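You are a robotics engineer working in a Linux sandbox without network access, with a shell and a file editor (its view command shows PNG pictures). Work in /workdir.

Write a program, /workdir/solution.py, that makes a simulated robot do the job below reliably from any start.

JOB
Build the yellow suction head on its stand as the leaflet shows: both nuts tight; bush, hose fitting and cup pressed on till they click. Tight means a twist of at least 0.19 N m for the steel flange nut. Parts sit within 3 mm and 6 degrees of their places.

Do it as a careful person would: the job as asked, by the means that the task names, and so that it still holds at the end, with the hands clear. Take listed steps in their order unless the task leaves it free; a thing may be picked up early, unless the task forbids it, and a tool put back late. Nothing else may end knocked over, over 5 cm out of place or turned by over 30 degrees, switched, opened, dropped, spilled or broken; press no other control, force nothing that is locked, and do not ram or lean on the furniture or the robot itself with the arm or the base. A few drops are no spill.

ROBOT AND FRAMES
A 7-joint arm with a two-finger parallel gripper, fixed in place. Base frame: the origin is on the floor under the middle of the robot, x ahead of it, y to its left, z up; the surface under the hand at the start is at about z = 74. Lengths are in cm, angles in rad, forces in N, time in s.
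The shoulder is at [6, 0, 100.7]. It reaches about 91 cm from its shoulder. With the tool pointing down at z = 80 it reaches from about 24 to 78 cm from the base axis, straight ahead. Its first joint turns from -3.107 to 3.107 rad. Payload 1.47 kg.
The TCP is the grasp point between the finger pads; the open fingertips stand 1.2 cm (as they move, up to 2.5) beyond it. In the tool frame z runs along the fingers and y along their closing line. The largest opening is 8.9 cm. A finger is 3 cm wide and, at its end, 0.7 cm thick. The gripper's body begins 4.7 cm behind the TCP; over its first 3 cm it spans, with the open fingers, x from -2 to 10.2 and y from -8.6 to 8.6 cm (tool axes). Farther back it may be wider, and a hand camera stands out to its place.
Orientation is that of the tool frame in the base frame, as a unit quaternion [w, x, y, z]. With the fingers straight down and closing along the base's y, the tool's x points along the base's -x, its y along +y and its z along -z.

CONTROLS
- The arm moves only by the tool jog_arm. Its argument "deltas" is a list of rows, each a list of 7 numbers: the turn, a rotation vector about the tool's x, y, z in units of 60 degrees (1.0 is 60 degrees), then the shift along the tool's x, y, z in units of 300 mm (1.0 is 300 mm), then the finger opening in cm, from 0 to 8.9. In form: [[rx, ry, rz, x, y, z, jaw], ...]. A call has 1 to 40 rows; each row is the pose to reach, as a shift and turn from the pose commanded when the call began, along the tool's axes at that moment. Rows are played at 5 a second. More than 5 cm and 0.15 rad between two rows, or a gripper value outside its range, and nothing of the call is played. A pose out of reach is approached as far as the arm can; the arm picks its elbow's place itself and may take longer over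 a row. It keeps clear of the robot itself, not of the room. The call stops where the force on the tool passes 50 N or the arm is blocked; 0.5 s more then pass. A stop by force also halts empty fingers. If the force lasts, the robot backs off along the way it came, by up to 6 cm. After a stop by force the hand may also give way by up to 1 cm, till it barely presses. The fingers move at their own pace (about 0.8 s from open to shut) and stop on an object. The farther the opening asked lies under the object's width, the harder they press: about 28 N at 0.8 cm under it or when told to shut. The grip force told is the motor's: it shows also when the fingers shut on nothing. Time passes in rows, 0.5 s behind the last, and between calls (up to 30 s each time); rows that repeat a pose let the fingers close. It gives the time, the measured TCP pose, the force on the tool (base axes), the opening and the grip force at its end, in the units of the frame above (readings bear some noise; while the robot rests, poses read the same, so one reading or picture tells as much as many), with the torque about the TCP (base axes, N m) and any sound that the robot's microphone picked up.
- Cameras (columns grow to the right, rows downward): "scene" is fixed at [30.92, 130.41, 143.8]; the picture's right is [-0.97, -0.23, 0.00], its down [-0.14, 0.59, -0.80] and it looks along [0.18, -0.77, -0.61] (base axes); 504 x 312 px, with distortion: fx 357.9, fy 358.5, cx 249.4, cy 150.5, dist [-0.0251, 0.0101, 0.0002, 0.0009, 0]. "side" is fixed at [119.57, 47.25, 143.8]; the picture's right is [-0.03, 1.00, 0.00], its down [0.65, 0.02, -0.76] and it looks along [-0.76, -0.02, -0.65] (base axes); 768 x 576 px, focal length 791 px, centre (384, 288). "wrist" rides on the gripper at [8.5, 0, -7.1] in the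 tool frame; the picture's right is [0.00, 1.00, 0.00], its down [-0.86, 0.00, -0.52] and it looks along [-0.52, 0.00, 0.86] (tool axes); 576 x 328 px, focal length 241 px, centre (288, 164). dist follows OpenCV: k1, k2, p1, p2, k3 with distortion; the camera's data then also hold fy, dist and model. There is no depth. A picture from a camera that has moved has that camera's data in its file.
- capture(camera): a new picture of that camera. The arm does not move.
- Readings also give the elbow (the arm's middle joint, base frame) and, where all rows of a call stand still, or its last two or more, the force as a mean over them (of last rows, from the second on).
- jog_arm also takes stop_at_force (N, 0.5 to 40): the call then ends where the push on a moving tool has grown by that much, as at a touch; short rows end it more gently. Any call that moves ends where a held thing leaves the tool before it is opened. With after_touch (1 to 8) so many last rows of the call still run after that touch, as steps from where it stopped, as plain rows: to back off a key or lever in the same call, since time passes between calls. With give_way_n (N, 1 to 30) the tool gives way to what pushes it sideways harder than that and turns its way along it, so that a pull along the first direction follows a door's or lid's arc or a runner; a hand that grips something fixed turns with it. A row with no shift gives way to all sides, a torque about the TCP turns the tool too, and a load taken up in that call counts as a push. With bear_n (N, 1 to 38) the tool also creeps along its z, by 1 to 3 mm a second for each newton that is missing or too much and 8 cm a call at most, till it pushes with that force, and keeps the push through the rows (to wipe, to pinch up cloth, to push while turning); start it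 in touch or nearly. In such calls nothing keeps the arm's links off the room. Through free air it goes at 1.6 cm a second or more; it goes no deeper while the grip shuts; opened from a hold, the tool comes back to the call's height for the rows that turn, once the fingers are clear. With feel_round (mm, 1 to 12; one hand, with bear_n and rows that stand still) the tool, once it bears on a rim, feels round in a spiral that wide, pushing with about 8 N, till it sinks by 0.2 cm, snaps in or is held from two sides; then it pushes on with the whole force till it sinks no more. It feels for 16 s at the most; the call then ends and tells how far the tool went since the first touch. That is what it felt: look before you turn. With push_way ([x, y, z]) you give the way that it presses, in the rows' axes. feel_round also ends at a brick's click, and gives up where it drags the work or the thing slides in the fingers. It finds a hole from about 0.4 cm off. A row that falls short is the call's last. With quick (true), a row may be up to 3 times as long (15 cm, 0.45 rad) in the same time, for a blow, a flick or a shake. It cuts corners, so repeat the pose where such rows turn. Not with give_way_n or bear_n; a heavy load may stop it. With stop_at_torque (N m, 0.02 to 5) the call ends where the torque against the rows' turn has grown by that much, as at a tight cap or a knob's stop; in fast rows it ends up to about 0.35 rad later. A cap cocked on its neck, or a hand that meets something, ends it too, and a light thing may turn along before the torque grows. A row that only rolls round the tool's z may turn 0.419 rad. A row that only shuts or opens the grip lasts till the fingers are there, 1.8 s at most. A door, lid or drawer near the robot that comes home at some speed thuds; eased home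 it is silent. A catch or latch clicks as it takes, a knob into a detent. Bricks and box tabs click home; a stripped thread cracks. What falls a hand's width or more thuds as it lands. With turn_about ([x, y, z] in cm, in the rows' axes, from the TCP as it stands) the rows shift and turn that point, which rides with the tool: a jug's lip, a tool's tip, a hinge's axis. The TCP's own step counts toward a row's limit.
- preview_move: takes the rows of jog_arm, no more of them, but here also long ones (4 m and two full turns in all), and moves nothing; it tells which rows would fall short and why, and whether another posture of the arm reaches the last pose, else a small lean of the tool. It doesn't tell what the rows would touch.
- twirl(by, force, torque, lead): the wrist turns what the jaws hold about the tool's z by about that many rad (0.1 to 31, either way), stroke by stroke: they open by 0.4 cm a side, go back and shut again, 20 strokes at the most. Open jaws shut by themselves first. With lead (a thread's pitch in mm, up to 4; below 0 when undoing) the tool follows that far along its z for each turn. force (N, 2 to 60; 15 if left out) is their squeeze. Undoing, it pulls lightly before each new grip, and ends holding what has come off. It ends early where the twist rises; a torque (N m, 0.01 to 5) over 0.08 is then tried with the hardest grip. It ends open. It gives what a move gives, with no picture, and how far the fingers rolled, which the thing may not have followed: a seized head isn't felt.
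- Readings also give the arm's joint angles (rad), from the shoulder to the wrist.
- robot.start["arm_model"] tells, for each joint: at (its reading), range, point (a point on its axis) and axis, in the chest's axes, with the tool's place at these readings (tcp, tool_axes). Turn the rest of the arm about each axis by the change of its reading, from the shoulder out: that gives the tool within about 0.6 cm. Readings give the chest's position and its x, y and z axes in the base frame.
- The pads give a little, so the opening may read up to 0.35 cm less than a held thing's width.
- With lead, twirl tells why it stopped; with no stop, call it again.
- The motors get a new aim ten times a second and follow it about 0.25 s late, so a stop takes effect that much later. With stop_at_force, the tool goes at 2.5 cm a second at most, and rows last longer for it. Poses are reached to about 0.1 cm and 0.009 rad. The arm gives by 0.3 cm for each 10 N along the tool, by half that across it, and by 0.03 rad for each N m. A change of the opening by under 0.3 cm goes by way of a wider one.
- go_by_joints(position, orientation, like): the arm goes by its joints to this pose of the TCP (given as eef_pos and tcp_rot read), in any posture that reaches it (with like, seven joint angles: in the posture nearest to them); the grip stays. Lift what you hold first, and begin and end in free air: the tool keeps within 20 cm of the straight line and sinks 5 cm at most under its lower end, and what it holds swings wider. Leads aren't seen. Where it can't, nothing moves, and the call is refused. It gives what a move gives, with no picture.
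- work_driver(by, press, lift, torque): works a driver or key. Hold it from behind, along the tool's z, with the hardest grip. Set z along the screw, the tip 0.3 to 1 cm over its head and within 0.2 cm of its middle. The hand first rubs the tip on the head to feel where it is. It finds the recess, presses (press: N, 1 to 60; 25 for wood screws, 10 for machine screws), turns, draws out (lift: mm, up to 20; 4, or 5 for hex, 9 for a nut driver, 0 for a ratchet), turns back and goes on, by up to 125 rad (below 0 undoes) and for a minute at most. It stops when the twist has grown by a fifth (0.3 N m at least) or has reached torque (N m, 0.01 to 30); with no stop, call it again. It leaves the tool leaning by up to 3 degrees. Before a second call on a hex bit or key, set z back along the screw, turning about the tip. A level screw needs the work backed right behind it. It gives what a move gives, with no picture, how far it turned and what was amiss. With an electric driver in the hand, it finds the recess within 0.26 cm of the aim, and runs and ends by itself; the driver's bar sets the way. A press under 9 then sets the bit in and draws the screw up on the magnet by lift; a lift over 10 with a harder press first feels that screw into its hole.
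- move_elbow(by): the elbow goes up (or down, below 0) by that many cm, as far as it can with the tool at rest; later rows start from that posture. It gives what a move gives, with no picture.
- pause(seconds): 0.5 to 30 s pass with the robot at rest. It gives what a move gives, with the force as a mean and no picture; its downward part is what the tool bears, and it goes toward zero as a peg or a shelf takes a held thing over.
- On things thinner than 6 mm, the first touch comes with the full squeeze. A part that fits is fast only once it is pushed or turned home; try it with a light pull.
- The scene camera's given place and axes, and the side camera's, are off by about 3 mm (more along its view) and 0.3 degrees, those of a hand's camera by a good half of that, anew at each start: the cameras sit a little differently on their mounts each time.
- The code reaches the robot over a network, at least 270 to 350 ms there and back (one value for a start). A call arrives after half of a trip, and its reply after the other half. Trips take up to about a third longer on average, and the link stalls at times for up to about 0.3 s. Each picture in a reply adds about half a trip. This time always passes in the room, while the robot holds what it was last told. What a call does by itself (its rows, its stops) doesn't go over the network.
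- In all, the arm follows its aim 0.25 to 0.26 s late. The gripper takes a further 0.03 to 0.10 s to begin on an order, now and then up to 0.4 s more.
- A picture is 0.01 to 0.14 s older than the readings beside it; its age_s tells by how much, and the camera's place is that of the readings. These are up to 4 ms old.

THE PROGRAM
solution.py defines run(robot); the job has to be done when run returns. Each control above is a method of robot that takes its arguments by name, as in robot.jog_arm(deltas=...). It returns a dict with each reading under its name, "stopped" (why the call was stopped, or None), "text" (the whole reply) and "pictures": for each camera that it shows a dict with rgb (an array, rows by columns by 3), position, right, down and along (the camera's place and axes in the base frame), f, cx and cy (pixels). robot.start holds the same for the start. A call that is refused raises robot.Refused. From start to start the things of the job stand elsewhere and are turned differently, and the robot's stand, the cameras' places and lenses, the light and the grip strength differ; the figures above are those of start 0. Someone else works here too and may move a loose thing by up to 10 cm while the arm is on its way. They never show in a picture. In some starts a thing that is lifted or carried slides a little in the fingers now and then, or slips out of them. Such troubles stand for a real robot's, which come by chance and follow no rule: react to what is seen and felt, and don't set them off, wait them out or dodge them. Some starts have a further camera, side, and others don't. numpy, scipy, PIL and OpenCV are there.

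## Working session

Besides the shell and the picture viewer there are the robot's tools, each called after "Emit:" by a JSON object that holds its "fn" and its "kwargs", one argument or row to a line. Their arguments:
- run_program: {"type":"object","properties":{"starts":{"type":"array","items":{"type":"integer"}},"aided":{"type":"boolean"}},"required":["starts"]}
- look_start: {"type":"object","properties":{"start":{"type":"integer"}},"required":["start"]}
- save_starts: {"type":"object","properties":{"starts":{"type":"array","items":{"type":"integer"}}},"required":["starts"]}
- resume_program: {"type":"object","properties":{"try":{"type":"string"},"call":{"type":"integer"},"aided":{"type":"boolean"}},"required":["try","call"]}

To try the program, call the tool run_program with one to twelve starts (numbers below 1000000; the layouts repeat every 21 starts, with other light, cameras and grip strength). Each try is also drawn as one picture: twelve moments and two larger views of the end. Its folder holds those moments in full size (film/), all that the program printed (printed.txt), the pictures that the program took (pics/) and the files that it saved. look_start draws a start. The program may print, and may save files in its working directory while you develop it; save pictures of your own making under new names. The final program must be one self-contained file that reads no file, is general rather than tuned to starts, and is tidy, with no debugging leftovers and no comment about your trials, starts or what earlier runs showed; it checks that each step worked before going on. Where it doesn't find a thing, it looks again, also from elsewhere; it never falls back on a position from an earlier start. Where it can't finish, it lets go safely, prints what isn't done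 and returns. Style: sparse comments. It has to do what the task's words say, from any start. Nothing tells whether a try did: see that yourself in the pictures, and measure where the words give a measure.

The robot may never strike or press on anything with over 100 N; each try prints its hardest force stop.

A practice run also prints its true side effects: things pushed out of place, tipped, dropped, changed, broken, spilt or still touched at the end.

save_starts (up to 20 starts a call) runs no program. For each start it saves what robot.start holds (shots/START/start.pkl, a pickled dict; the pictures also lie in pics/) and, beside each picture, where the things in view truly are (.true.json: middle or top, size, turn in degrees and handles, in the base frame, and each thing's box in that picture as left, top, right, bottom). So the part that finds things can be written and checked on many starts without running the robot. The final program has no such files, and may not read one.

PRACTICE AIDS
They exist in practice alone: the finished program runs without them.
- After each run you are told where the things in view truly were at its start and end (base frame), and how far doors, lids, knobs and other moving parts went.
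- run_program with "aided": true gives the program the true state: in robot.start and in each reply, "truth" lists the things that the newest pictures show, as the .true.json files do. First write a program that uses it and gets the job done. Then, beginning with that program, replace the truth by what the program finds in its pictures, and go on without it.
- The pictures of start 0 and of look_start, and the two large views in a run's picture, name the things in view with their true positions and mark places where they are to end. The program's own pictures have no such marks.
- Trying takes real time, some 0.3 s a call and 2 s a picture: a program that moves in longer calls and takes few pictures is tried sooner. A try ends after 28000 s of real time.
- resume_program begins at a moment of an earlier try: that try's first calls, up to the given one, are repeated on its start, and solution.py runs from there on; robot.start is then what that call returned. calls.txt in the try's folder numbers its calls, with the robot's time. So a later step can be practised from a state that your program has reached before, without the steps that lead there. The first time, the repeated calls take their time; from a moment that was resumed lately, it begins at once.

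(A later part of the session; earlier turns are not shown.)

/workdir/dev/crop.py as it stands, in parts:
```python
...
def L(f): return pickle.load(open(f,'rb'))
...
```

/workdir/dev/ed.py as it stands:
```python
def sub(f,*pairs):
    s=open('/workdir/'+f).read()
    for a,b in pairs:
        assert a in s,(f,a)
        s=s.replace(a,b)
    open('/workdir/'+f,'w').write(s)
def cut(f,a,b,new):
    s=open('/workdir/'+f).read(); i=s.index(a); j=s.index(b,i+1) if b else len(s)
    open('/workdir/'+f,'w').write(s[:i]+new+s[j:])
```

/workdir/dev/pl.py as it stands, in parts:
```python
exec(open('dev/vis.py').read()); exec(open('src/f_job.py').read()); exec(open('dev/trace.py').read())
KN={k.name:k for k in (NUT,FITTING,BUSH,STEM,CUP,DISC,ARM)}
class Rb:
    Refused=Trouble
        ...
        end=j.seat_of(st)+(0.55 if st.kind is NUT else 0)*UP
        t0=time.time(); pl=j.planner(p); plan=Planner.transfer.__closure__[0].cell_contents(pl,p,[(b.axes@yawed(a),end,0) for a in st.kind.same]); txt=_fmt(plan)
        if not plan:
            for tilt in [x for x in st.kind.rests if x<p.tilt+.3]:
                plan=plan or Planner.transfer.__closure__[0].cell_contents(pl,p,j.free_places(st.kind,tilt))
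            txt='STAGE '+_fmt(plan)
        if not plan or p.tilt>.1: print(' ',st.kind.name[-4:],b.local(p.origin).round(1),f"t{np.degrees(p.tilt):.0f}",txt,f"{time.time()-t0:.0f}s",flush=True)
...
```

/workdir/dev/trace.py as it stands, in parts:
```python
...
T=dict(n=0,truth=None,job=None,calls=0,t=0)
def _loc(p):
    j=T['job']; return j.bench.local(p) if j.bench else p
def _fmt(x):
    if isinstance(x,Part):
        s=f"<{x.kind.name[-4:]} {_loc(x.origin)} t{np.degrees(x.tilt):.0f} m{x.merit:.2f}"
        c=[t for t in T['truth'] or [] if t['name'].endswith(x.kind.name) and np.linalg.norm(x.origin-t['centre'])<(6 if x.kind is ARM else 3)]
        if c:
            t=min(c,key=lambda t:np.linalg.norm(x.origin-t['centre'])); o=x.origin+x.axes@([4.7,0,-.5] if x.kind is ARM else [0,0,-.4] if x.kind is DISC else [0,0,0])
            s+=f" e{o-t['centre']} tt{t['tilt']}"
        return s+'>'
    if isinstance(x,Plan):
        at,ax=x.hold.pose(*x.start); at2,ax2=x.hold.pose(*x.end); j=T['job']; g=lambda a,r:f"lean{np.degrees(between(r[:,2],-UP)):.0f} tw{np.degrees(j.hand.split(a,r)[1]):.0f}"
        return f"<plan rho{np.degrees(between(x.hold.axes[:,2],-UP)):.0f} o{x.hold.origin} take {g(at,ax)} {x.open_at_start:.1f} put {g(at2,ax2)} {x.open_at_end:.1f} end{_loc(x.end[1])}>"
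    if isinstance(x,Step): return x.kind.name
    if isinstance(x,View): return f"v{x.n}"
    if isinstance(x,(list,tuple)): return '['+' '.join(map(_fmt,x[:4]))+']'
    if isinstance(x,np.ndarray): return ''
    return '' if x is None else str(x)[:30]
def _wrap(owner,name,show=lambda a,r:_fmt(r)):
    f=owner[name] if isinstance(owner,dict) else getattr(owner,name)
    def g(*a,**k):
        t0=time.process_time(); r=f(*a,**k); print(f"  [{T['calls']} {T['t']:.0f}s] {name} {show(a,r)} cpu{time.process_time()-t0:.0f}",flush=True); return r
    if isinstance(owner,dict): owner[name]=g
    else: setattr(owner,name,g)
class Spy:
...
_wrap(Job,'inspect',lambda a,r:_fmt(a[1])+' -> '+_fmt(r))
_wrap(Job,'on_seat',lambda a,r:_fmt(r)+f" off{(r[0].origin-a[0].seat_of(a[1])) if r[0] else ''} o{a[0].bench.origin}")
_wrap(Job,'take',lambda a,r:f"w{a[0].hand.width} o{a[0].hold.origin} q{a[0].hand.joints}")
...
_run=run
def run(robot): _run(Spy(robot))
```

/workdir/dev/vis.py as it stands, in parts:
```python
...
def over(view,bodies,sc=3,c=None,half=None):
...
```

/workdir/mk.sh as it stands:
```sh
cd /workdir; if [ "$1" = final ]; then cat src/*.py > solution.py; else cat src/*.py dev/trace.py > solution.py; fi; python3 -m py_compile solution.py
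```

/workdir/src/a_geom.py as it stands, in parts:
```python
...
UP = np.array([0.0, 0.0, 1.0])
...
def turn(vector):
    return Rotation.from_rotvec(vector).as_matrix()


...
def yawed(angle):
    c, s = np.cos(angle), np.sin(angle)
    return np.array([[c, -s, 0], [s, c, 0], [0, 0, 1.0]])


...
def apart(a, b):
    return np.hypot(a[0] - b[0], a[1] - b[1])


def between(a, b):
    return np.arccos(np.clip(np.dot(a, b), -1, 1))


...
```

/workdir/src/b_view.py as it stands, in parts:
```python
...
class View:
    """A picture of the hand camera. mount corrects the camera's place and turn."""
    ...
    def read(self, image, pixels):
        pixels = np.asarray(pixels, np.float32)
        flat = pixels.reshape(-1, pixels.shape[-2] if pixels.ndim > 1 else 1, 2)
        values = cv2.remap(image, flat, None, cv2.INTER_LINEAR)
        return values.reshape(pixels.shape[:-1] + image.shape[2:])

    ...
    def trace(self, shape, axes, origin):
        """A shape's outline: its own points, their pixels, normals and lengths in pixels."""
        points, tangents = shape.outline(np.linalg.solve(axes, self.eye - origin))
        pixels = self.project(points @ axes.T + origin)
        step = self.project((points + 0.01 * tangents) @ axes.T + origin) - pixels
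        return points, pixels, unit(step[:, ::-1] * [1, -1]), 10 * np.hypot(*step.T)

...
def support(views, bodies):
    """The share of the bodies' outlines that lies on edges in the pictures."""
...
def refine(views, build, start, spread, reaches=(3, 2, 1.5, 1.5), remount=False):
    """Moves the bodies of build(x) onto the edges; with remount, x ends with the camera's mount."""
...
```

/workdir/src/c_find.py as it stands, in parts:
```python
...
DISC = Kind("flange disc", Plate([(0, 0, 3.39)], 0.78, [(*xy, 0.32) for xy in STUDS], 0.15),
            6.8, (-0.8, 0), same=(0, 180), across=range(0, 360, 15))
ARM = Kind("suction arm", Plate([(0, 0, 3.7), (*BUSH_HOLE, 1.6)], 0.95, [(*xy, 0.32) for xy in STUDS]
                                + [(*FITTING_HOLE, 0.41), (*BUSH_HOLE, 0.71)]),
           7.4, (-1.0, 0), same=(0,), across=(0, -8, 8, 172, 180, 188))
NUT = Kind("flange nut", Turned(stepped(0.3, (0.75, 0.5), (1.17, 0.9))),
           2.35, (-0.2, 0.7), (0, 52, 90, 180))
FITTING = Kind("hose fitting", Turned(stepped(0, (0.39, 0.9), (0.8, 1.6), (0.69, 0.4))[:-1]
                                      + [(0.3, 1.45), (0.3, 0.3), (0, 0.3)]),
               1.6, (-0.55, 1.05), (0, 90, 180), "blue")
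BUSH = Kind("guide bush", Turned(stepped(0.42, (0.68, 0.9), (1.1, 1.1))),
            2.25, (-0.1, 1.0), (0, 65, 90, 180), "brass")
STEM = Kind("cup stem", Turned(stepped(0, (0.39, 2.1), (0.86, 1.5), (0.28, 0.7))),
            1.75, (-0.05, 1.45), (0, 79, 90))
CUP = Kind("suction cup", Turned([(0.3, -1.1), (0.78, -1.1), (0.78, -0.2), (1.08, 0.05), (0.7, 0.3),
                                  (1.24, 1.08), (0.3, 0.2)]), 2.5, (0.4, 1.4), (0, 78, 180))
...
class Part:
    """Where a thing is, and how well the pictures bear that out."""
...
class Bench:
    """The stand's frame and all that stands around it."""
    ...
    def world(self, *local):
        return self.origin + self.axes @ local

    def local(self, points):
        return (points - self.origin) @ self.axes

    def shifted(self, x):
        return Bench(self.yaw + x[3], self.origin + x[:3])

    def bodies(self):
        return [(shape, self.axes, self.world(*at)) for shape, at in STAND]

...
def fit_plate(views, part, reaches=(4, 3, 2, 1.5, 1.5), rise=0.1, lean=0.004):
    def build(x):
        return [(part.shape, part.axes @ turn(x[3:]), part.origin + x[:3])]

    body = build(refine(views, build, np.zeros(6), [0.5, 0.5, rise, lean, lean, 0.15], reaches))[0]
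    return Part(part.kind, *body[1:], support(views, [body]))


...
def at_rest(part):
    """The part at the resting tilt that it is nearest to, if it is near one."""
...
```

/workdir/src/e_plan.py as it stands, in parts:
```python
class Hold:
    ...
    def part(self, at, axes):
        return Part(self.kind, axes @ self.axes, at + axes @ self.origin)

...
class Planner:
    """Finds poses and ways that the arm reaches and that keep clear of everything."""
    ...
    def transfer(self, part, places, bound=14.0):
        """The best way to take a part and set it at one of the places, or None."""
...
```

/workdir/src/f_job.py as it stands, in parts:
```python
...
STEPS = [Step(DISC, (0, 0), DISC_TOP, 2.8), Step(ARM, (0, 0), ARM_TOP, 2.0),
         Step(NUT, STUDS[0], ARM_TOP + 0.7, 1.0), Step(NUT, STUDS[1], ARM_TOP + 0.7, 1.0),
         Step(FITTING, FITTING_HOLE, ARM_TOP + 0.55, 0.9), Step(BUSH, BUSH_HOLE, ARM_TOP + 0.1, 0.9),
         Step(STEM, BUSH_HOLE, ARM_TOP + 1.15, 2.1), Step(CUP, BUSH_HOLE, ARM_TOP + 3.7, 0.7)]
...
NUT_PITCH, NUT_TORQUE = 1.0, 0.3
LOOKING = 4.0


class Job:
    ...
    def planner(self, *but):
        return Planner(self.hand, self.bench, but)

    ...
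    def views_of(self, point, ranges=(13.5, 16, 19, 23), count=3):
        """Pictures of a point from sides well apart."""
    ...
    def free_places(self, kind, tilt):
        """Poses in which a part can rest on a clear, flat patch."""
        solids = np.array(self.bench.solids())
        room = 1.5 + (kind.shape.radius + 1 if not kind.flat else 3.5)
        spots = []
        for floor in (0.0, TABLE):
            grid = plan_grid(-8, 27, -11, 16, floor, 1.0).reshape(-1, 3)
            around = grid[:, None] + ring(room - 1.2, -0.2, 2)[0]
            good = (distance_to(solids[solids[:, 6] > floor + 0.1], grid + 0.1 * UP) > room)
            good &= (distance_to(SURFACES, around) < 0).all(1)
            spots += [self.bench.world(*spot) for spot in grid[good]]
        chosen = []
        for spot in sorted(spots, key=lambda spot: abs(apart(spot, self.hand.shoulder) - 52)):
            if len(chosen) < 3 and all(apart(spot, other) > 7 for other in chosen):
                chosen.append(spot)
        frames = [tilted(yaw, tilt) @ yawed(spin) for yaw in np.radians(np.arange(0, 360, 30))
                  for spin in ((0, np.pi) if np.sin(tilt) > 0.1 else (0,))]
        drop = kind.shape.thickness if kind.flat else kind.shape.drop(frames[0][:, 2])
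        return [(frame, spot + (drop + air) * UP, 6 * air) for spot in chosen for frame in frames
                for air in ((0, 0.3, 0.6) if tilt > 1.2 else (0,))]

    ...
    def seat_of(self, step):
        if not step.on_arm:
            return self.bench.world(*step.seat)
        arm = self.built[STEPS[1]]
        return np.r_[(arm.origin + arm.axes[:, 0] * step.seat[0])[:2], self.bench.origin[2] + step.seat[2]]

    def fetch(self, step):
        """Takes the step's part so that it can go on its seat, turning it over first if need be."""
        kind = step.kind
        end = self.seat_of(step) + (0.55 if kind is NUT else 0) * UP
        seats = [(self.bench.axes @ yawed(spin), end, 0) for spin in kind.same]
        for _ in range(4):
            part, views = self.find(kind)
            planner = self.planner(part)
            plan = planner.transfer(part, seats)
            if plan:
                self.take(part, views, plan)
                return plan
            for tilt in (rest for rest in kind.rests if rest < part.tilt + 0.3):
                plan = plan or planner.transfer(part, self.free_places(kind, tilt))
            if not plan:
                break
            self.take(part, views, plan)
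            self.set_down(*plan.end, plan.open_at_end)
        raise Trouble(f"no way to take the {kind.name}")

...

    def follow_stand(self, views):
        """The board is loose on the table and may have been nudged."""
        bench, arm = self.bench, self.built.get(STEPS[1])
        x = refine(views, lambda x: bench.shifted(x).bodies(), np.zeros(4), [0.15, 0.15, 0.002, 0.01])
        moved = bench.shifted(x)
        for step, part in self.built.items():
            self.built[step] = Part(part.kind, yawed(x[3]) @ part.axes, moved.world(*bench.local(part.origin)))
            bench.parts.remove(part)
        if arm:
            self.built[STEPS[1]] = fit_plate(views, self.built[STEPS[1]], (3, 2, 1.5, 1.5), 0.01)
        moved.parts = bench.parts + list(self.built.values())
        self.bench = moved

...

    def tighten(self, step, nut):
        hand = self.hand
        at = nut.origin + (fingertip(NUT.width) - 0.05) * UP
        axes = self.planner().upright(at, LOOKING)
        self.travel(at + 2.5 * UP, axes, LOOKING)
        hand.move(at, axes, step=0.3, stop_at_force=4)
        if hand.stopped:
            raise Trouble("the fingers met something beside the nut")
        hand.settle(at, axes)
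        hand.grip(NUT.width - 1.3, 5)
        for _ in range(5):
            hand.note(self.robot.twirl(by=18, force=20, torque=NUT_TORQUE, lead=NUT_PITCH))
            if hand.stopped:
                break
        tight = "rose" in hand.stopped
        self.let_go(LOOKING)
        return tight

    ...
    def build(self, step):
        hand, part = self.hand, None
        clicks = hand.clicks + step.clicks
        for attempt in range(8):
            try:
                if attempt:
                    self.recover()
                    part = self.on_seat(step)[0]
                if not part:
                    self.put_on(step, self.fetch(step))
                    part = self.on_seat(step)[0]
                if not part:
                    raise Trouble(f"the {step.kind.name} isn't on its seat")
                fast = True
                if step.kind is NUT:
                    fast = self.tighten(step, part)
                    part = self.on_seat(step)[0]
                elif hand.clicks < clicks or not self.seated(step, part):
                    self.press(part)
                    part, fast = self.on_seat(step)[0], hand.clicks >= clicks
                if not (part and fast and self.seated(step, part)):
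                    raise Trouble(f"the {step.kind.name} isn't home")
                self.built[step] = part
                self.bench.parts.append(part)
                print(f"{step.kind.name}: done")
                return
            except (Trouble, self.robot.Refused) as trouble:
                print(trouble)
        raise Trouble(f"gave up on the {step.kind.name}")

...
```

```bash
cd /workdir && python3 - <<'E'
exec(open('dev/ed.py').read())
sub('src/f_job.py',
("""            if len(chosen) < 3 and all(apart(spot, other) > 7 for other in chosen):""","""            if len(chosen) < 4 and all(apart(spot, other) > 6 for other in chosen):"""),
("""        return [(frame, spot + (drop + air) * UP, 6 * air) for spot in chosen for frame in frames
                for air in ((0, 0.3, 0.6) if tilt > 1.2 else (0,))]""",
"""        return [(frame, spot + (drop + air) * UP, 4 * air) for spot in chosen for frame in frames
                for air in ((0, 0.3, 0.6, 1.0) if tilt > 1.2 else (0,))]"""),
("""            for tilt in (rest for rest in kind.rests if rest < part.tilt + 0.3):
                plan = plan or planner.transfer(part, self.free_places(kind, tilt))
""","""            plan = self.halfway(planner, part)
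"""),
("""    def fetch(self, step):""","""    def halfway(self, planner, part):
        \"\"\"A plan that leaves a part nearer upright, or at least where there is more room.\"\"\"
        kind = part.kind
        tilts = [tilt for tilt in (*kind.rests, TOPPLING) if part.tilt - 2.0 < tilt < part.tilt - 0.3]
        places = [(axes, origin, extra + 2 * tilt) for tilt in tilts
                  for axes, origin, extra in self.free_places(kind, tilt)]
        return (planner.transfer(part, places, 18.0)
                or planner.transfer(part, self.free_places(kind, at_rest(part).tilt), 18.0))

    def fetch(self, step):"""),
("LOOKING = 4.0\n","LOOKING = 4.0\nTOPPLING = np.radians(105)  # Let go at this tilt, a part comes to lie on its side.\n"))
sub('dev/pl.py',("""            for tilt in [x for x in st.kind.rests if x<p.tilt+.3]:
                plan=plan or Planner.transfer.__closure__[0].cell_contents(pl,p,j.free_places(st.kind,tilt))
""","""            plan=j.halfway(pl,p)
"""),("Planner.transfer.__closure__[0].cell_contents(pl,p,","pl.transfer(p,"),("class Rb:","Planner.transfer=Planner.transfer.__closure__[0].cell_contents\nclass Rb:"))
sub('dev/trace.py',("end{_loc(x.end[1])}>","end{_loc(x.end[1])} t{np.degrees(between(x.end[0][:,2],UP)):.0f}>"))
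E
time python3 dev/pl.py 18 20 0 6 12 8
```

```text
START 18
   nut [-1.2  8.9  0.4] t90 STAGE <plan rho90 o[-1.15  0.    1.87] take lean0 tw-12 4.0 put lean38 tw89 4.0 end[20.   -4.    1.05] t52> 1s
  bush [24.4 11.1  0.2] t180 STAGE <plan rho172 o[0.66 0.   1.93] take lean7 tw-1 3.9 put lean68 tw117 3.9 end[-6.   -9.    1.32] t105> 7s
START 20
  bush [12.4 12.2  0.2] t180 STAGE <plan rho172 o[0.66 0.   1.93] take lean8 tw7 3.9 put lean68 tw112 3.9 end[ 3.   -9.    1.32] t105> 4s
START 0
   nut [9.3 9.1 0.4] t90 STAGE <plan rho90 o[-1.15  0.    1.87] take lean0 tw5 4.0 put lean38 tw92 4.0 end[18.   -9.    1.05] t52> 1s
START 6
   nut [5.3 9.7 0.4] t90 <plan rho90 o[-0.85  0.    1.87] take lean0 tw-3 4.0 put lean90 tw-60 4.0 end[-0.   -2.5   8.05] t0> 0s
START 12
  ting [-0.3 10.4 -0. ] t90 <plan rho90 o[-1.15  0.    2.38] take lean0 tw4 3.2 put lean90 tw-27 2.4 end[ 6.8  -0.    7.35] t0> 1s
START 8
   nut [0.9 8.7 0.2] t52 <plan rho53 o[-1.1   0.    2.03] take lean5 tw-18 4.0 put lean53 tw102 4.0 end[-0.   -2.5   8.05] t0> 1s
real	1m50.710s
user	1m44.943s
sys	0m0.775s
```

```bash
cd /workdir && sh mk.sh
```

```text
(no output)
```

Emit:
{"fn": "run_program", "kwargs": {
  "starts": [12,20],
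  "aided": true
}}

```text
start 12: the program ran to its end; ended at 1900 s after 556 calls; force stops 0; side effects: none; picture: runs/015_start12/film.png
truly, at the start (base frame, cm): flange disc middle [40.9, 27.7, 75.2], turned 92.0 degrees; suction arm middle [21.8, 57.6, 76.1], turned 45.0 degrees; cup stem middle [30.0, 42.2, 76.9], turned 94.0 degrees; steel flange nut middle [21.3, 44.8, 75.5], turned -114.0 degrees; steel flange nut middle [44.5, 54.1, 74.7], turned 134.0 degrees; guide bush middle [47.8, 36.8, 75.8], turned 111.0 degrees; hose fitting middle [39.3, 58.5, 74.8], turned -25.0 degrees; suction cup middle [54.6, 39.2, 75.9], turned -80.0 degrees; riser block middle [50.3, 21.7, 75.4], turned -43.0 degrees; jig plate middle [65.3, 15.7, 77.1], turned -45.0 degrees; card jig board middle [65.0, 14.9, 75.1], turned -45.0 degrees; brass clamp nut middle [70.6, 0.6, 75.5], turned -45.0 degrees; end stop middle [74.6, 4.6, 75.8], turned -50.0 degrees
truly, at the end (base frame, cm): flange disc middle [32.1, 51.0, 80.2], turned 135.0 degrees; suction arm middle [35.3, 47.6, 80.9], turned -45.0 degrees; cup stem middle [30.0, 42.2, 76.9], turned 94.0 degrees; steel flange nut middle [21.3, 44.8, 75.5], turned -114.0 degrees; steel flange nut middle [44.5, 54.1, 74.7], turned 134.0 degrees; guide bush middle [47.8, 36.8, 75.8], turned 111.0 degrees; hose fitting middle [39.3, 58.5, 74.8], turned -25.0 degrees; suction cup middle [54.6, 39.2, 75.9], turned -80.0 degrees; flange stand middle [35.3, 47.8, 78.7], turned -45.0 degrees; suction head board middle [34.6, 45.3, 75.5], turned -45.0 degrees; grey spacer middle [56.8, 54.5, 74.8], turned -45.0 degrees; riser block middle [50.3, 21.7, 75.4], turned -43.0 degrees; metal card middle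 [62.0, 53.8, 74.3], turned -45.0 degrees; metal card middle [62.1, 53.8, 74.2], turned -45.0 degrees; metal card middle [62.1, 53.7, 74.0], turned -45.0 degrees; grey spacer middle [61.0, 58.7, 74.8], turned -45.0 degrees
1  -0.18] tt91> <stem [ 4.66 -7.61  2.07] t1 m0.41 e[-0.03  0.09 -0.14] tt0> o[32.04 50.97 74.69] mount[-0.06  0.05  0.39] cpu44
looking for the suction arm
  [488 1630s] take_stock <disc [-0.06  0.08  5.8 ] t0 m0.00 e[-0.05  0.07 -0.11] tt0> <bush [21.06  1.1   0.98] t1 m0.66 e[-0.06  0.08 -0.12] tt0> < nut [ -3.31 -11.89   0.71] t2 m0.61 e[ 0.    0.09 -0.1 ] tt0> < nut [ 6.53 11.03 -0.09] t3 m0.59 e[-0.04  0.07 -0.1 ] tt0> < cup [24.17  7.54  1.11] t2 m0.52 e[-0.11  0.05 -0.1 ] tt0> <ting [-0.29 10.44  0.02] t92 m0.48 e[-0.09  0.07 -0.09] tt91> <stem [ 4.7  -7.57  2.07] t1 m0.41 e[ 0.03  0.09 -0.14] tt0> o[32.04 50.97 74.69] mount[-0.06  0.05  0.39] cpu36
the suction arm wasn't found
  [495 1678s] on_seat [ [v220 v221 v222]] off o[32.05 51.02 74.69] cpu1
looking for the suction arm
  [515 1714s] take_stock <disc [-0.06  0.08  5.8 ] t0 m0.00 e[-0.04  0.12 -0.11] tt0> <bush [21.1   1.08  1.05] t2 m0.62 e[-0.07  0.07 -0.06] tt0> < nut [ -3.29 -11.88   0.81] t3 m0.61 e[ 0.02  0.14 -0.  ] tt0> < nut [ 6.52 11.   -0.1 ] t4 m0.55 e[-0.07  0.09 -0.11] tt0> < cup [24.24  7.55  1.04] t4 m0.53 e[-0.07  0.04 -0.16] tt0> <ting [-0.26 10.4  -0.03] t91 m0.47 e[-0.08  0.06 -0.13] tt91> <stem [ 4.71 -7.62  2.11] t1 m0.45 e[-0.   0.1 -0.1] tt0> o[32.05 51.02 74.69] mount[-0.06  0.05  0.39] cpu49
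looking for the suction arm
  [536 1790s] take_stock <disc [-0.06  0.08  5.8 ] t0 m0.00 e[-0.04  0.12 -0.11] tt0> < nut [ 6.54 11.04 -0.13] t5 m0.59 e[-0.02  0.11 -0.14] tt0> <bush [21.11  1.08  1.03] t1 m0.59 e[-0.05  0.06 -0.07] tt0> < nut [ -3.33 -11.95   0.66] t3 m0.58 e[-0.05  0.12 -0.15] tt0> <ting [-0.28 10.44 -0.06] t89 m0.49 e[-0.07  0.1  -0.16] tt91> < cup [24.21  7.57  1.11] t1 m0.48 e[-0.08  0.06 -0.1 ] tt0> <stem [ 4.7  -7.64  2.07] t1 m0.39 e[-0.03  0.1  -0.13] tt0> o[32.05 51.02 74.69] mount[-0.06  0.05  0.39] cpu44
looking for the suction arm
  [554 1860s] take_stock <disc [-0.06  0.08  5.8 ] t0 m0.00 e[-0.04  0.12 -0.11] tt0> <bush [21.1   1.09  0.96] t0 m0.66 e[-0.05  0.08 -0.15] tt0> < nut [ 6.53 10.99 -0.06] t4 m0.60 e[-0.07  0.08 -0.07] tt0> < cup [24.2   7.54  1.08] t4 m0.54 e[-0.11  0.05 -0.13] tt0> <ting [-0.27 10.39  0.05] t91 m0.48 e[-0.1   0.06 -0.05] tt91> <stem [ 4.73 -7.63  2.08] t0 m0.41 e[-0.    0.08 -0.13] tt0> < nut [30.58 -3.45  1.15] t93 m0.37> o[32.05 51.02 74.69] mount[-0.06  0.05  0.39] cpu39
the suction arm wasn't found
gave up on the suction arm; not done: suction arm, flange nut, flange nut, hose fitting, guide bush, cup stem, suction cup

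start 20: the program ran to its end; ended at 1894 s after 551 calls; force stops 0; side effects: none; picture: runs/015_start20/film.png
truly, at the start (base frame, cm): flange disc middle [43.5, 36.4, 75.2], turned -35.0 degrees; suction arm middle [21.8, 64.7, 76.1], turned 45.0 degrees; cup stem middle [37.7, 69.5, 76.1], turned -130.0 degrees; steel flange nut middle [34.3, 41.6, 75.5], turned 59.0 degrees; steel flange nut middle [55.7, 44.7, 75.5], turned -28.0 degrees; guide bush middle [49.5, 57.8, 75.0], turned -9.0 degrees; hose fitting middle [50.5, 38.6, 76.2], turned 135.0 degrees; suction cup middle [39.1, 64.1, 75.1], turned 115.0 degrees; flange stand middle [35.3, 54.8, 78.7], turned -45.0 degrees; suction head board middle [34.6, 52.3, 75.5], turned -45.0 degrees
truly, at the end (base frame, cm): flange disc middle [32.0, 58.1, 80.2], turned -45.0 degrees; suction arm middle [35.4, 54.7, 80.9], turned -45.0 degrees; cup stem middle [37.7, 69.5, 76.1], turned -130.0 degrees; steel flange nut middle [34.3, 41.6, 75.5], turned 59.0 degrees; steel flange nut middle [55.7, 44.7, 75.5], turned -28.0 degrees; guide bush middle [49.5, 57.8, 75.0], turned -9.0 degrees; hose fitting middle [50.5, 38.6, 76.2], turned 135.0 degrees; suction cup middle [39.1, 64.1, 75.1], turned 115.0 degrees; flange stand middle [35.3, 54.8, 78.7], turned -45.0 degrees; suction head board middle [34.6, 52.3, 75.5], turned -45.0 degrees; grey spacer middle [56.8, 61.6, 74.8], turned -45.0 degrees; riser block middle [50.3, 28.7, 75.4], turned -43.0 degrees; metal card middle [62.0, 60.8, 74.3], turned -45.0 degrees; metal card middle [62.1, 60.7, 74.0], turned -45.0 degrees; grey spacer middle [61.0, 65.8, 74.8], turned -45.0 degrees
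cup [0.66 9.21 0.21] t3 m0.47 e[-0.03 -0.02 -0.15] tt0> < nut [12.46 -5.5   1.13] t79 m0.32> o[32.09 58.02 74.74] mount[0.06 0.   0.33] cpu42
looking for the suction arm
  [483 1623s] take_stock <disc [-0.07  0.03  5.82] t0 m0.00 e[ 0.06 -0.01 -0.05] tt0> <ting [26.73 -0.72  1.45] t0 m0.72 e[-0.    0.03 -0.01] tt0> <bush [12.42 12.16  0.21] t180 m0.63 e[-0.02  0.06 -0.05] tt180> < nut [26.11  7.26  0.73] t2 m0.60 e[ 0.    0.01 -0.03] tt0> < nut [ 13.21 -10.04   0.72] t3 m0.54 e[ 0.05 -0.01 -0.05] tt0> <stem [-4.12 12.14  1.4 ] t0 m0.50 e[0.06 0.02 0.03] tt0> < cup [0.65 9.24 0.3 ] t2 m0.48 e[-0.02  0.01 -0.06] tt0> o[32.09 58.02 74.74] mount[0.06 0.   0.33] cpu39
the suction arm wasn't found
  [490 1670s] on_seat [ [v220 v221 v222]] off o[32.1  58.04 74.74] cpu1
looking for the suction arm
  [510 1708s] take_stock <disc [-0.07  0.03  5.82] t0 m0.00 e[ 0.07  0.01 -0.05] tt0> <ting [26.73 -0.74  1.44] t1 m0.67 e[-0.    0.04 -0.03] tt0> <bush [12.41 12.14  0.2 ] t180 m0.63 e[-0.04  0.07 -0.07] tt180> < nut [26.14  7.23  0.68] t3 m0.59 e[ 0.01 -0.   -0.08] tt0> < nut [ 13.19 -10.01   0.74] t2 m0.57 e[ 0.07  0.03 -0.03] tt0> <stem [-4.11 12.11  1.35] t1 m0.48 e[ 0.04  0.02 -0.01] tt0> < cup [0.67 9.22 0.29] t2 m0.46 e[-0.02 -0.01 -0.08] tt0> o[32.1  58.04 74.74] mount[0.06 0.   0.33] cpu47
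looking for the suction arm
  [531 1784s] take_stock <disc [-0.07  0.03  5.82] t0 m0.00 e[ 0.07  0.01 -0.05] tt0> <ting [26.72 -0.72  1.45] t0 m0.73 e[ 0.01  0.06 -0.01] tt0> <bush [12.42 12.16  0.15] t179 m0.62 e[-0.02  0.08 -0.11] tt180> < nut [ 13.21 -10.02   0.72] t2 m0.60 e[ 0.07  0.02 -0.04] tt0> < cup [0.66 9.23 0.21] t2 m0.49 e[-0.02  0.   -0.15] tt0> <stem [-4.09 12.1   1.43] t1 m0.47 e[ 0.06 -0.01  0.07] tt0> < nut [-10.42  -8.62   1.17] t86 m0.29> o[32.1  58.04 74.74] mount[0.06 0.   0.33] cpu41
looking for the suction arm
  [549 1854s] take_stock <disc [-0.07  0.03  5.82] t0 m0.00 e[ 0.07  0.01 -0.05] tt0> <ting [26.73 -0.75  1.45] t0 m0.71 e[-0.01  0.03 -0.01] tt0> <bush [12.43 12.15  0.19] t180 m0.63 e[-0.02  0.07 -0.07] tt180> < nut [26.13  7.21  0.71] t3 m0.60 e[-0.01 -0.01 -0.06] tt0> < nut [ 13.18 -10.07   0.72] t3 m0.53 e[ 0.02 -0.   -0.05] tt0> <stem [-4.12 12.14  1.38] t0 m0.51 e[0.06 0.04 0.01] tt0> < cup [0.64 9.22 0.28] t2 m0.49 e[-0.03  0.02 -0.09] tt0> o[32.1  58.04 74.74] mount[0.06 0.   0.33] cpu38
the suction arm wasn't found
gave up on the suction arm; not done: suction arm, flange nut, flange nut, hose fitting, guide bush, cup stem, suction cup
```

```bash
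cd /workdir && for s in 12 20; do echo == $s; head -24 runs/015_start$s/printed.txt | cut -c1-260; done
```

```text
== 12
  [24 63s] take_stock <disc [ 22.6  -10.18   0.82] t0 m0.62 e[-0.06  0.13 -0.09] tt0> < arm [-12.01  -7.21   1.81] t0 m0.69 e[-0.02  0.11 -0.1 ] tt0> <bush [21.13  1.08  1.01] t2 m0.61 e[-0.04  0.04 -0.1 ] tt0> < nut [ -3.34 -11.87   0.79] t4 m0.58 e[-0.01  0.
    [26] jog_a {'stop_at_force': 2} at[10.42  0.06  3.74] F[-1.2 -0.8  0.1] w0.0 row 18: touch
    [27] jog_a {'bear_n': 3} at[10.43  0.07  3.73] F[-0.88 -0.92  3.29] w0.0 
  [28 109s] touch_base [ 0.    0.   -0.07] cpu0
  [34 123s] inspect <disc [ 22.6  -10.18   0.82] t0 m0.62 e[-0.06  0.13 -0.09] tt0> -> [<disc [ 22.6  -10.21   0.78] t0 m0.75 e[-0.08  0.1  -0.13] tt0> [v12 v13 v14]] cpu0
  [34 123s] transfer <plan rho0 o[0.   0.   1.38] take lean0 tw-6 8.0 put lean0 tw12 8.0 end[0.  0.  5.8] t0> cpu7
  [43 149s] take w6.81 o[-0.08 -0.    1.34] q[ 1.46  0.29 -0.78  2.32  0.35  0.65 -0.14] cpu0
  [45 154s] fit_held v16 <disc [ 0.01 -0.11 10.14] t0 m0.46 e[-0.03 -0.08 -0.26] tt1> d[-0.04 -0.    0.1 ] a0.1 m0 0.41 cpu0
    [51] jog_a {'stop_at_force': 3} at[-0.01  0.1   8.04] F[ 0.1 -0.8 -0.1] w6.81 row 25: touch
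    [52] jog_a {'stop_at_force': 6} at[-0.02  0.1   7.14] F[ 0.2 -0.4  0. ] w6.81 row 13: touch
  [60 189s] on_seat [<disc [-0.06  0.08  5.8 ] t0 m0.56 e[-0.06  0.09 -0.11] tt0> [v17 v18 v19]] off[0.01 0.1  0.  ] o[32.03 50.99 74.69] cpu1
flange disc: done
  [66 206s] inspect < arm [-12.01  -7.19   1.81] t0 m0.69 e[-0.02  0.11 -0.1 ] tt0> -> [< arm [-12.    -7.17   1.79] t0 m0.76 e[-0.01  0.12 -0.12] tt0> [v20 v21 v22]] cpu0
  [66 206s] transfer <plan rho18 o[1.05 0.   0.93] take lean18 tw-25 8.6 put lean18 tw-101 8.6 end[0.  0.  6.8] t0> cpu2
  [75 226s] take w7.39 o[ 1.08 -0.    0.91] q[ 2.04  0.46 -0.63  2.19  0.32  0.32  0.28] cpu0
  [77 232s] fit_held v24 < arm [-0.08  0.05 10.35] t1 m0.55 e[-0.04 -0.   -0.24] tt1> d[-0.03 -0.    0.01] a0.9 m0 0.51 cpu0
    [83] jog_a {'stop_at_force': 3} at[-1.28 -0.22  7.3 ] F[-0.2  0.3  0.6] w7.39 row 29: touch
  [91 264s] on_seat [ [v25 v26 v27]] off o[32.05 50.96 74.69] cpu1
the suction arm isn't on its seat
  [98 279s] on_seat [ [v28 v29 v30]] off o[32.06 50.97 74.69] cpu1
looking for the suction arm
  [119 325s] take_stock <disc [-0.06  0.08  5.8 ] t0 m0.00 e[-0.03  0.07 -0.11] tt0> <bush [21.06  1.1   1.04] t2 m0.61 e[-0.05  0.08 -0.07] tt0> < nut [ -3.38 -11.93   0.7 ] t5 m0.60 e[-0.06  0.1  -0.11] tt0> < cup [24.2   7.57  1.12] t2 m0.55 e[-0.06  0.04 -
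looking for the suction arm
  [140 400s] take_stock <disc [-0.06  0.08  5.8 ] t0 m0.00 e[-0.03  0.07 -0.11] tt0> < nut [ 6.51 11.05 -0.08] t5 m0.60 e[-0.04  0.1  -0.09] tt0> < nut [ -3.39 -11.91   0.68] t4 m0.58 e[-0.05  0.12 -0.13] tt0> <bush [21.05  1.08  1.02] t1 m0.58 e[-0.06  0.07 -
== 20
  [23 58s] take_stock <disc [23.29 -7.2   0.83] t0 m0.76 e[-0.02  0.07 -0.04] tt0> < arm [-11.99  -7.2    1.8 ] t0 m0.71 e[ 0.05  0.04 -0.07] tt0> <ting [26.7  -0.71  1.46] t0 m0.67 e[-0.01  0.05 -0.  ] tt0> <bush [12.39 12.17  0.19] t179 m0.62 e[-0.03  0.07 -
    [25] jog_a {'stop_at_force': 2} at[10.37  0.02  3.69] F[ 0.2 -0.2  0.8] w0.02 row 19: touch
    [26] jog_a {'bear_n': 3} at[10.37  0.04  3.68] F[-0.26 -0.87  2.74] w0.02 
  [27 104s] touch_base [ 0.    0.   -0.03] cpu0
  [33 118s] inspect <disc [23.29 -7.2   0.83] t0 m0.76 e[-0.02  0.07 -0.04] tt0> -> [<disc [23.29 -7.19  0.78] t0 m0.78 e[-0.    0.08 -0.08] tt0> [v12 v13 v14]] cpu0
  [33 118s] transfer <plan rho0 o[0.   0.   1.38] take lean0 tw11 8.0 put lean0 tw-21 8.0 end[0.  0.  5.8] t0> cpu8
  [42 146s] take w6.79 o[-0.   -0.    1.41] q[ 1.07  0.43 -0.32  2.02  0.2   0.72 -0.33] cpu0
  [44 150s] fit_held v16 <disc [ 0.1   0.05 10.41] t1 m0.62 e[ 0.11  0.09 -0.05] tt1> d[ 0.01 -0.   -0.08] a0.4 m0 0.33 cpu0
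    [50] jog_a {'stop_at_force': 3} at[-0.05  0.05  7.21] F[0.8 0.  0.3] w6.79 row 35: touch
  [58 184s] on_seat [<disc [-0.07  0.03  5.82] t0 m0.56 e[ 0.09 -0.   -0.05] tt0> [v17 v18 v19]] off[-0.03  0.07  0.02] o[32.12 58.02 74.74] cpu1
flange disc: done
  [64 202s] inspect < arm [-12.01  -7.21   1.8 ] t0 m0.71 e[ 0.05  0.04 -0.07] tt0> -> [< arm [-12.02  -7.19   1.81] t0 m0.63 e[ 0.05  0.06 -0.05] tt0> [v20 v21 v22]] cpu0
  [64 202s] transfer <plan rho18 o[1.05 0.   0.93] take lean18 tw-26 8.6 put lean18 tw-104 8.6 end[0.  0.  6.8] t0> cpu1
  [73 222s] take w7.4 o[1.06 0.   1.  ] q[ 1.6   0.55 -0.21  1.91 -0.1   0.42  0.59] cpu0
  [75 228s] fit_held v24 < arm [-0.1  -0.02 10.42] t0 m0.64 e[ 0.07 -0.03 -0.05] tt1> d[-0.04 -0.    0.01] a0.0 m0 0.59 cpu0
    [79] jog_a {'stop_at_force': 3} at[-1.36 -0.17  7.44] F[ 0.1 -0.3 -0.4] w7.4 row 28: touch
  [87 257s] on_seat [ [v25 v26 v27]] off o[32.1  58.03 74.74] cpu1
the suction arm isn't on its seat
  [94 275s] on_seat [ [v28 v29 v30]] off o[32.14 58.07 74.74] cpu1
looking for the suction arm
  [114 318s] take_stock <disc [-0.07  0.03  5.82] t0 m0.00 e[ 0.11  0.04 -0.05] tt0> <ting [26.69 -0.72  1.49] t0 m0.67 e[-0.02  0.06  0.02] tt0> <bush [12.4  12.13  0.19] t180 m0.63 e[-0.02  0.06 -0.08] tt180> < nut [ 13.25 -10.06   0.72] t3 m0.63 e[ 0.07 -0.
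looking for the suction arm
  [135 393s] take_stock <disc [-0.07  0.03  5.82] t0 m0.00 e[ 0.11  0.04 -0.05] tt0> <ting [26.7  -0.72  1.49] t0 m0.72 e[-0.02  0.06  0.03] tt0> <bush [12.4  12.14  0.17] t179 m0.63 e[-0.01  0.06 -0.09] tt180> < nut [26.12  7.26  0.71] t1 m0.57 e[ 0.02  0.01 
looking for the suction arm
```

```bash
cd /workdir && cat >> dev/vis.py <<'E'
KN={k.name:k for k in (NUT,FITTING,BUSH,STEM,CUP,DISC,ARM)}
def vs(run,*ns):
    out=[]
    for n in ns:
        d=L(glob.glob(f'runs/{run}*/v{n:03d}.pkl')[0]); v=View(d['pic'],d['w'] or 8.9,d['mount']); v.truth=d['truth']; v.d=d; out.append(v)
    return out,(Bench(*d['bench']) if d['bench'] else None)
def tr(v,name): return [t for t in v.truth if t['name'].endswith(name)]
def sheet(ims,cols,f='/tmp/a.png'):
    while len(ims)%cols: ims.append(ims[0]*0)
    cv2.imwrite(f,np.vstack([np.hstack(ims[i:i+cols]) for i in range(0,len(ims),cols)]))
E
cat > /tmp/t.py <<'E'
exec(open('dev/vis.py').read())
ims=[]
for run in ('015_start12','015_start20'):
    views,b=vs(run,25,26,27)
    print(tr(views[-1],'arm'))
    for rise in (0,.35,.7):
        p=fit_plate(views,Part(ARM,b.axes,b.world(0,0,6.8+rise)),lean=0.05)
        print(b.local(p.origin),np.degrees(p.tilt),p.merit,[round(support([v],[p.body]),2) for v in views])
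        if rise==0: ims+=[over(v,[p.body],1) for v in views]
sheet(ims,3)
E
python3 /tmp/t.py
```

```text
[{'name': 'suction arm', 'centre': [35.3, 47.6, 80.9], 'size': [16.8, 7.4, 1.0], 'yaw': -45.0, 'tilt': 8, 'foot_top_z': [79.1, 82.7]}]
[-0.007 -0.036  6.804] 1.9986128015032265 0.3073823656672797 [np.float64(0.45), np.float64(0.27), np.float64(0.21)]
[ 0.09  -0.063  7.181] 1.9039692935248984 0.30467088208159354 [np.float64(0.39), np.float64(0.24), np.float64(0.32)]
[0.022 0.009 7.548] 0.5880877529463726 0.23906979044910287 [np.float64(0.27), np.float64(0.2), np.float64(0.27)]
[{'name': 'suction arm', 'centre': [35.4, 54.7, 80.9], 'size': [16.8, 7.4, 1.0], 'yaw': -45.0, 'tilt': 8, 'foot_top_z': [79.3, 82.6]}]
[-0.004  0.041  6.822] 3.5586450435926356 0.31488782170393864 [np.float64(0.48), np.float64(0.26), np.float64(0.22)]
[0.059 0.061 7.184] 2.853223881372711 0.33215787372833394 [np.float64(0.42), np.float64(0.3), np.float64(0.28)]
[0.006 0.044 7.474] 0.9692185564848584 0.2792865980305374 [np.float64(0.38), np.float64(0.22), np.float64(0.27)]
```

View /tmp/a.png

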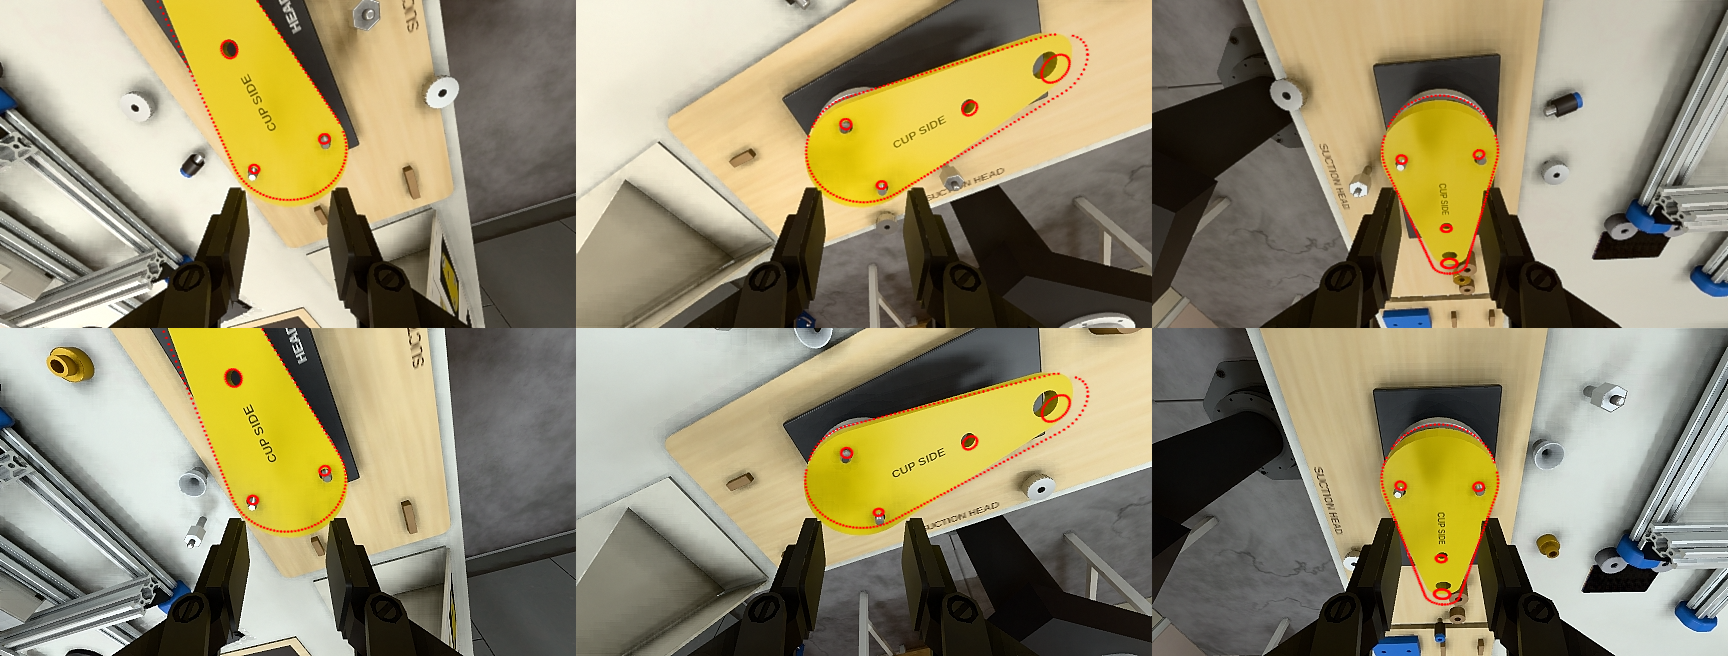

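```bash
cd /workdir && python3 - <<'E'
exec(open('dev/ed.py').read())
cut('src/f_job.py',"    def follow_stand(self, views):","    def tighten(self, step, nut):",'''    def fit_on_seat(self, views, step):
        """The best fit of a step's part on or over its seat. Till the nuts hold it, the arm droops."""
        fit = fit_plate if step.kind.flat else fit_part
        guesses = [Part(step.kind, self.bench.axes @ turn([0, droop, 0]),
                        self.seat_of(step) + (rise + 3.4 * droop) * UP)
                   for rise in np.arange(0, step.sink + 0.2, 0.35)
                   for droop in ((0, 0.05, 0.1, 0.15) if step.kind is ARM else (0,))]
        return max((fit(views, guess, lean=0.05) for guess in guesses), key=lambda part: part.merit)

    def follow_stand(self, views):
        """The board is loose on the table and may have been nudged."""
        bench = self.bench
        x = refine(views, lambda x: bench.shifted(x).bodies(), np.zeros(4), [0.15, 0.15, 0.002, 0.01])
        self.bench = bench.shifted(x)
        for step, part in self.built.items():
            bench.parts.remove(part)
            self.built[step] = (self.fit_on_seat(views, step) if step.kind is ARM else Part(
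                part.kind, yawed(x[3]) @ part.axes, self.bench.world(*bench.local(part.origin))))
        self.bench.parts = bench.parts + list(self.built.values())

    def on_seat(self, step):
        """The step's part if it shows on or over its seat."""
        ghost = Part(step.kind, self.bench.axes, self.seat_of(step) + 0.5 * step.sink * UP)
        self.bench.parts.append(ghost)
        try:
            views = self.views_of(ghost.origin, (15, 18, 22))
        finally:
            self.bench.parts.remove(ghost)
        self.follow_stand(views)
        part = self.fit_on_seat(views, step)
        there = part.merit > (0.4 if step.kind.flat else 0.25) and apart(part.origin, self.seat_of(step)) < 0.4
        return part if there else None

    def seated(self, step, part):
        droop = np.clip(-part.axes[2, 0], 0, 0.2) if step.kind is ARM else 0
        return (np.linalg.norm(part.origin - 3.4 * droop * UP - self.seat_of(step)) < 0.25
                and part.tilt < 0.09 + droop)

''')
sub('src/f_job.py',("self.on_seat(step)[0]","self.on_seat(step)"))
sub('dev/trace.py',("""_wrap(Job,'on_seat',lambda a,r:_fmt(r)+f" off{(r[0].origin-a[0].seat_of(a[1])) if r[0] else ''} o{a[0].bench.origin}")""",
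"""_wrap(Job,'on_seat',lambda a,r:f"v{T['n']} {_fmt(r or T['fit'])} {'off'+str(r.origin-a[0].seat_of(a[1])) if r else 'NONE'} o{a[0].bench.origin} arm {_fmt(a[0].built.get(STEPS[1]))}")
_fos=Job.fit_on_seat
def fos(*a): T['fit']=_fos(*a); return T['fit']
Job.fit_on_seat=fos
class Abort(BaseException): pass
_recover=Job.recover
def recover(s):
    T['rec']=T.get('rec',0)+1
    if T['rec']>4: raise Abort()
    _recover(s)
Job.recover=recover
_survey=Job.survey
def survey(s,*a):
    T['sur']=T.get('sur',0)+1
    if T['sur']>4: raise Abort()
    return _survey(s,*a)
Job.survey=survey"""),
("def run(robot): _run(Spy(robot))","""def run(robot):
    global print
    log=open('log.txt','w'); out=print
    def print(*a,**k):
        out(*a,file=log,flush=True)
        if not str(a[0]).startswith(' ') and 'done' not in str(a[0])[-5:]: out(T['calls'],*a)
    try: _run(Spy(robot))
    except Abort: out('ABORT')"""),
("    log=open('log.txt','w'); out=print","    import builtins; log=open('log.txt','w'); out=builtins.print"))
E
cat > /tmp/t.py <<'E'
exec(open('dev/vis.py').read()); exec(open('src/f_job.py').read())
for run,ns in (('015_start12',(25,26,27)),('015_start20',(25,26,27)),('015_start20',(28,29,30))):
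    views,b=vs(run,*ns); j=Job.__new__(Job); j.bench=b; j.built={}
    t0=time.time(); p=j.fit_on_seat(views,STEPS[1]); print(b.local(p.origin),np.degrees(p.tilt),p.merit,j.seated(STEPS[1],p),time.time()-t0)
E
python3 /tmp/t.py; sh mk.sh; rm -f runs/015*/v[1-9]*.pkl; df -h /workdir | tail -1
```

```text
[ 0.089 -0.058  7.207] 8.21127685701798 0.6970138937649192 True 0.7557482719421387
[0.062 0.082 7.23 ] 7.703657555841738 0.6858557423708308 True 0.5101983547210693
[0.076 0.085 7.222] 7.5322377984936715 0.6763407331377251 True 0.47009849548339844
/dev/vda        252G  2.3G   79G   3% /
```

Emit:
{"fn": "run_program", "kwargs": {
  "starts": [12,20],
  "aided": true
}}

```text
start 12: the program ran to its end; ended at 1330 s after 401 calls; force stops 0; side effects: none; picture: runs/016_start12/film.png
truly, at the start (base frame, cm): flange disc middle [40.9, 27.7, 75.2], turned 92.0 degrees; suction arm middle [21.8, 57.6, 76.1], turned 45.0 degrees; cup stem middle [30.0, 42.2, 76.9], turned 94.0 degrees; steel flange nut middle [21.3, 44.8, 75.5], turned -114.0 degrees; steel flange nut middle [44.5, 54.1, 74.7], turned 134.0 degrees; guide bush middle [47.8, 36.8, 75.8], turned 111.0 degrees; hose fitting middle [39.3, 58.5, 74.8], turned -25.0 degrees; suction cup middle [54.6, 39.2, 75.9], turned -80.0 degrees; riser block middle [50.3, 21.7, 75.4], turned -43.0 degrees; jig plate middle [65.3, 15.7, 77.1], turned -45.0 degrees; card jig board middle [65.0, 14.9, 75.1], turned -45.0 degrees; brass clamp nut middle [70.6, 0.6, 75.5], turned -45.0 degrees; end stop middle [74.6, 4.6, 75.8], turned -50.0 degrees
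truly, at the end (base frame, cm): flange disc middle [32.0, 50.8, 80.2], turned 134.0 degrees; suction arm middle [35.4, 47.6, 81.1], turned -45.0 degrees; cup stem middle [40.2, 42.8, 82.7], turned 76.0 degrees; steel flange nut middle [33.8, 52.7, 82.3], turned -179.0 degrees; steel flange nut middle [30.3, 49.1, 82.3], turned 123.0 degrees; guide bush middle [40.2, 42.8, 81.7], turned 127.0 degrees; hose fitting middle [36.9, 46.1, 82.1], turned -84.0 degrees; suction cup middle [40.2, 42.8, 85.2], turned -79.0 degrees; flange stand middle [35.3, 47.7, 78.7], turned -45.0 degrees; suction head board middle [34.6, 45.3, 75.5], turned -45.0 degrees; grey spacer middle [56.8, 54.5, 74.8], turned -45.0 degrees; riser block middle [50.3, 21.7, 75.4], turned -43.0 degrees; metal card middle [62.0, 53.8, 74.3], turned -45.0 degrees; metal card middle [62.1, 53.8, 74.2], turned -45.0 degrees; metal card middle [62.1, 53.7, 74.0], turned -45.0 degrees; grey spacer middle [61.0, 58.7, 74.8], turned -45.0 degrees
187 looking for the flange nut

start 20: the program ran to its end; ended at 1239 s after 380 calls; force stops 0; side effects: none; picture: runs/016_start20/film.png
truly, at the start (base frame, cm): flange disc middle [43.5, 36.4, 75.2], turned -35.0 degrees; suction arm middle [21.8, 64.7, 76.1], turned 45.0 degrees; cup stem middle [37.7, 69.5, 76.1], turned -130.0 degrees; steel flange nut middle [34.3, 41.6, 75.5], turned 59.0 degrees; steel flange nut middle [55.7, 44.7, 75.5], turned -28.0 degrees; guide bush middle [49.5, 57.8, 75.0], turned -9.0 degrees; hose fitting middle [50.5, 38.6, 76.2], turned 135.0 degrees; suction cup middle [39.1, 64.1, 75.1], turned 115.0 degrees; flange stand middle [35.3, 54.8, 78.7], turned -45.0 degrees; suction head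 board middle [34.6, 52.3, 75.5], turned -45.0 degrees
truly, at the end (base frame, cm): flange disc middle [32.2, 58.0, 80.2], turned -45.0 degrees; suction arm middle [35.5, 54.7, 81.1], turned -45.0 degrees; cup stem middle [40.2, 49.9, 82.7], turned -145.0 degrees; steel flange nut middle [30.3, 56.2, 82.3], turned 52.0 degrees; steel flange nut middle [33.8, 59.8, 82.3], turned -37.0 degrees; guide bush middle [40.2, 49.9, 81.7], turned -158.0 degrees; hose fitting middle [36.9, 53.2, 82.1], turned 121.0 degrees; suction cup middle [40.2, 49.9, 85.2], turned 131.0 degrees; flange stand middle [35.3, 54.8, 78.7], turned -45.0 degrees; suction head board middle [34.6, 52.4, 75.5], turned -45.0 degrees; grey spacer middle [56.8, 61.6, 74.8], turned -45.0 degrees; riser block middle [50.3, 28.7, 75.4], turned -43.0 degrees; metal card middle [62.0, 60.8, 74.3], turned -45.0 degrees; metal card middle [62.1, 60.7, 74.0], turned -45.0 degrees; grey spacer middle [61.0, 65.8, 74.8], turned -45.0 degrees
```

```bash
cd /workdir && cat > dev/lg.sh <<'E'
# usage: lg.sh run from-pattern [width]
sed -n "/$2/,\$p" /workdir/runs/$1/log.txt | sed -e 's/jog_a //; s/ cpu[0-9]$//; s/stop_at_force/sf/; s/  */ /g; s/\[ /[/g' | cut -c1-${3:-200}
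E
ls runs/016_start12 | grep -v pkl
```

```text
calls.txt
film
film.png
log.txt
pics
printed.txt
solution.py
```

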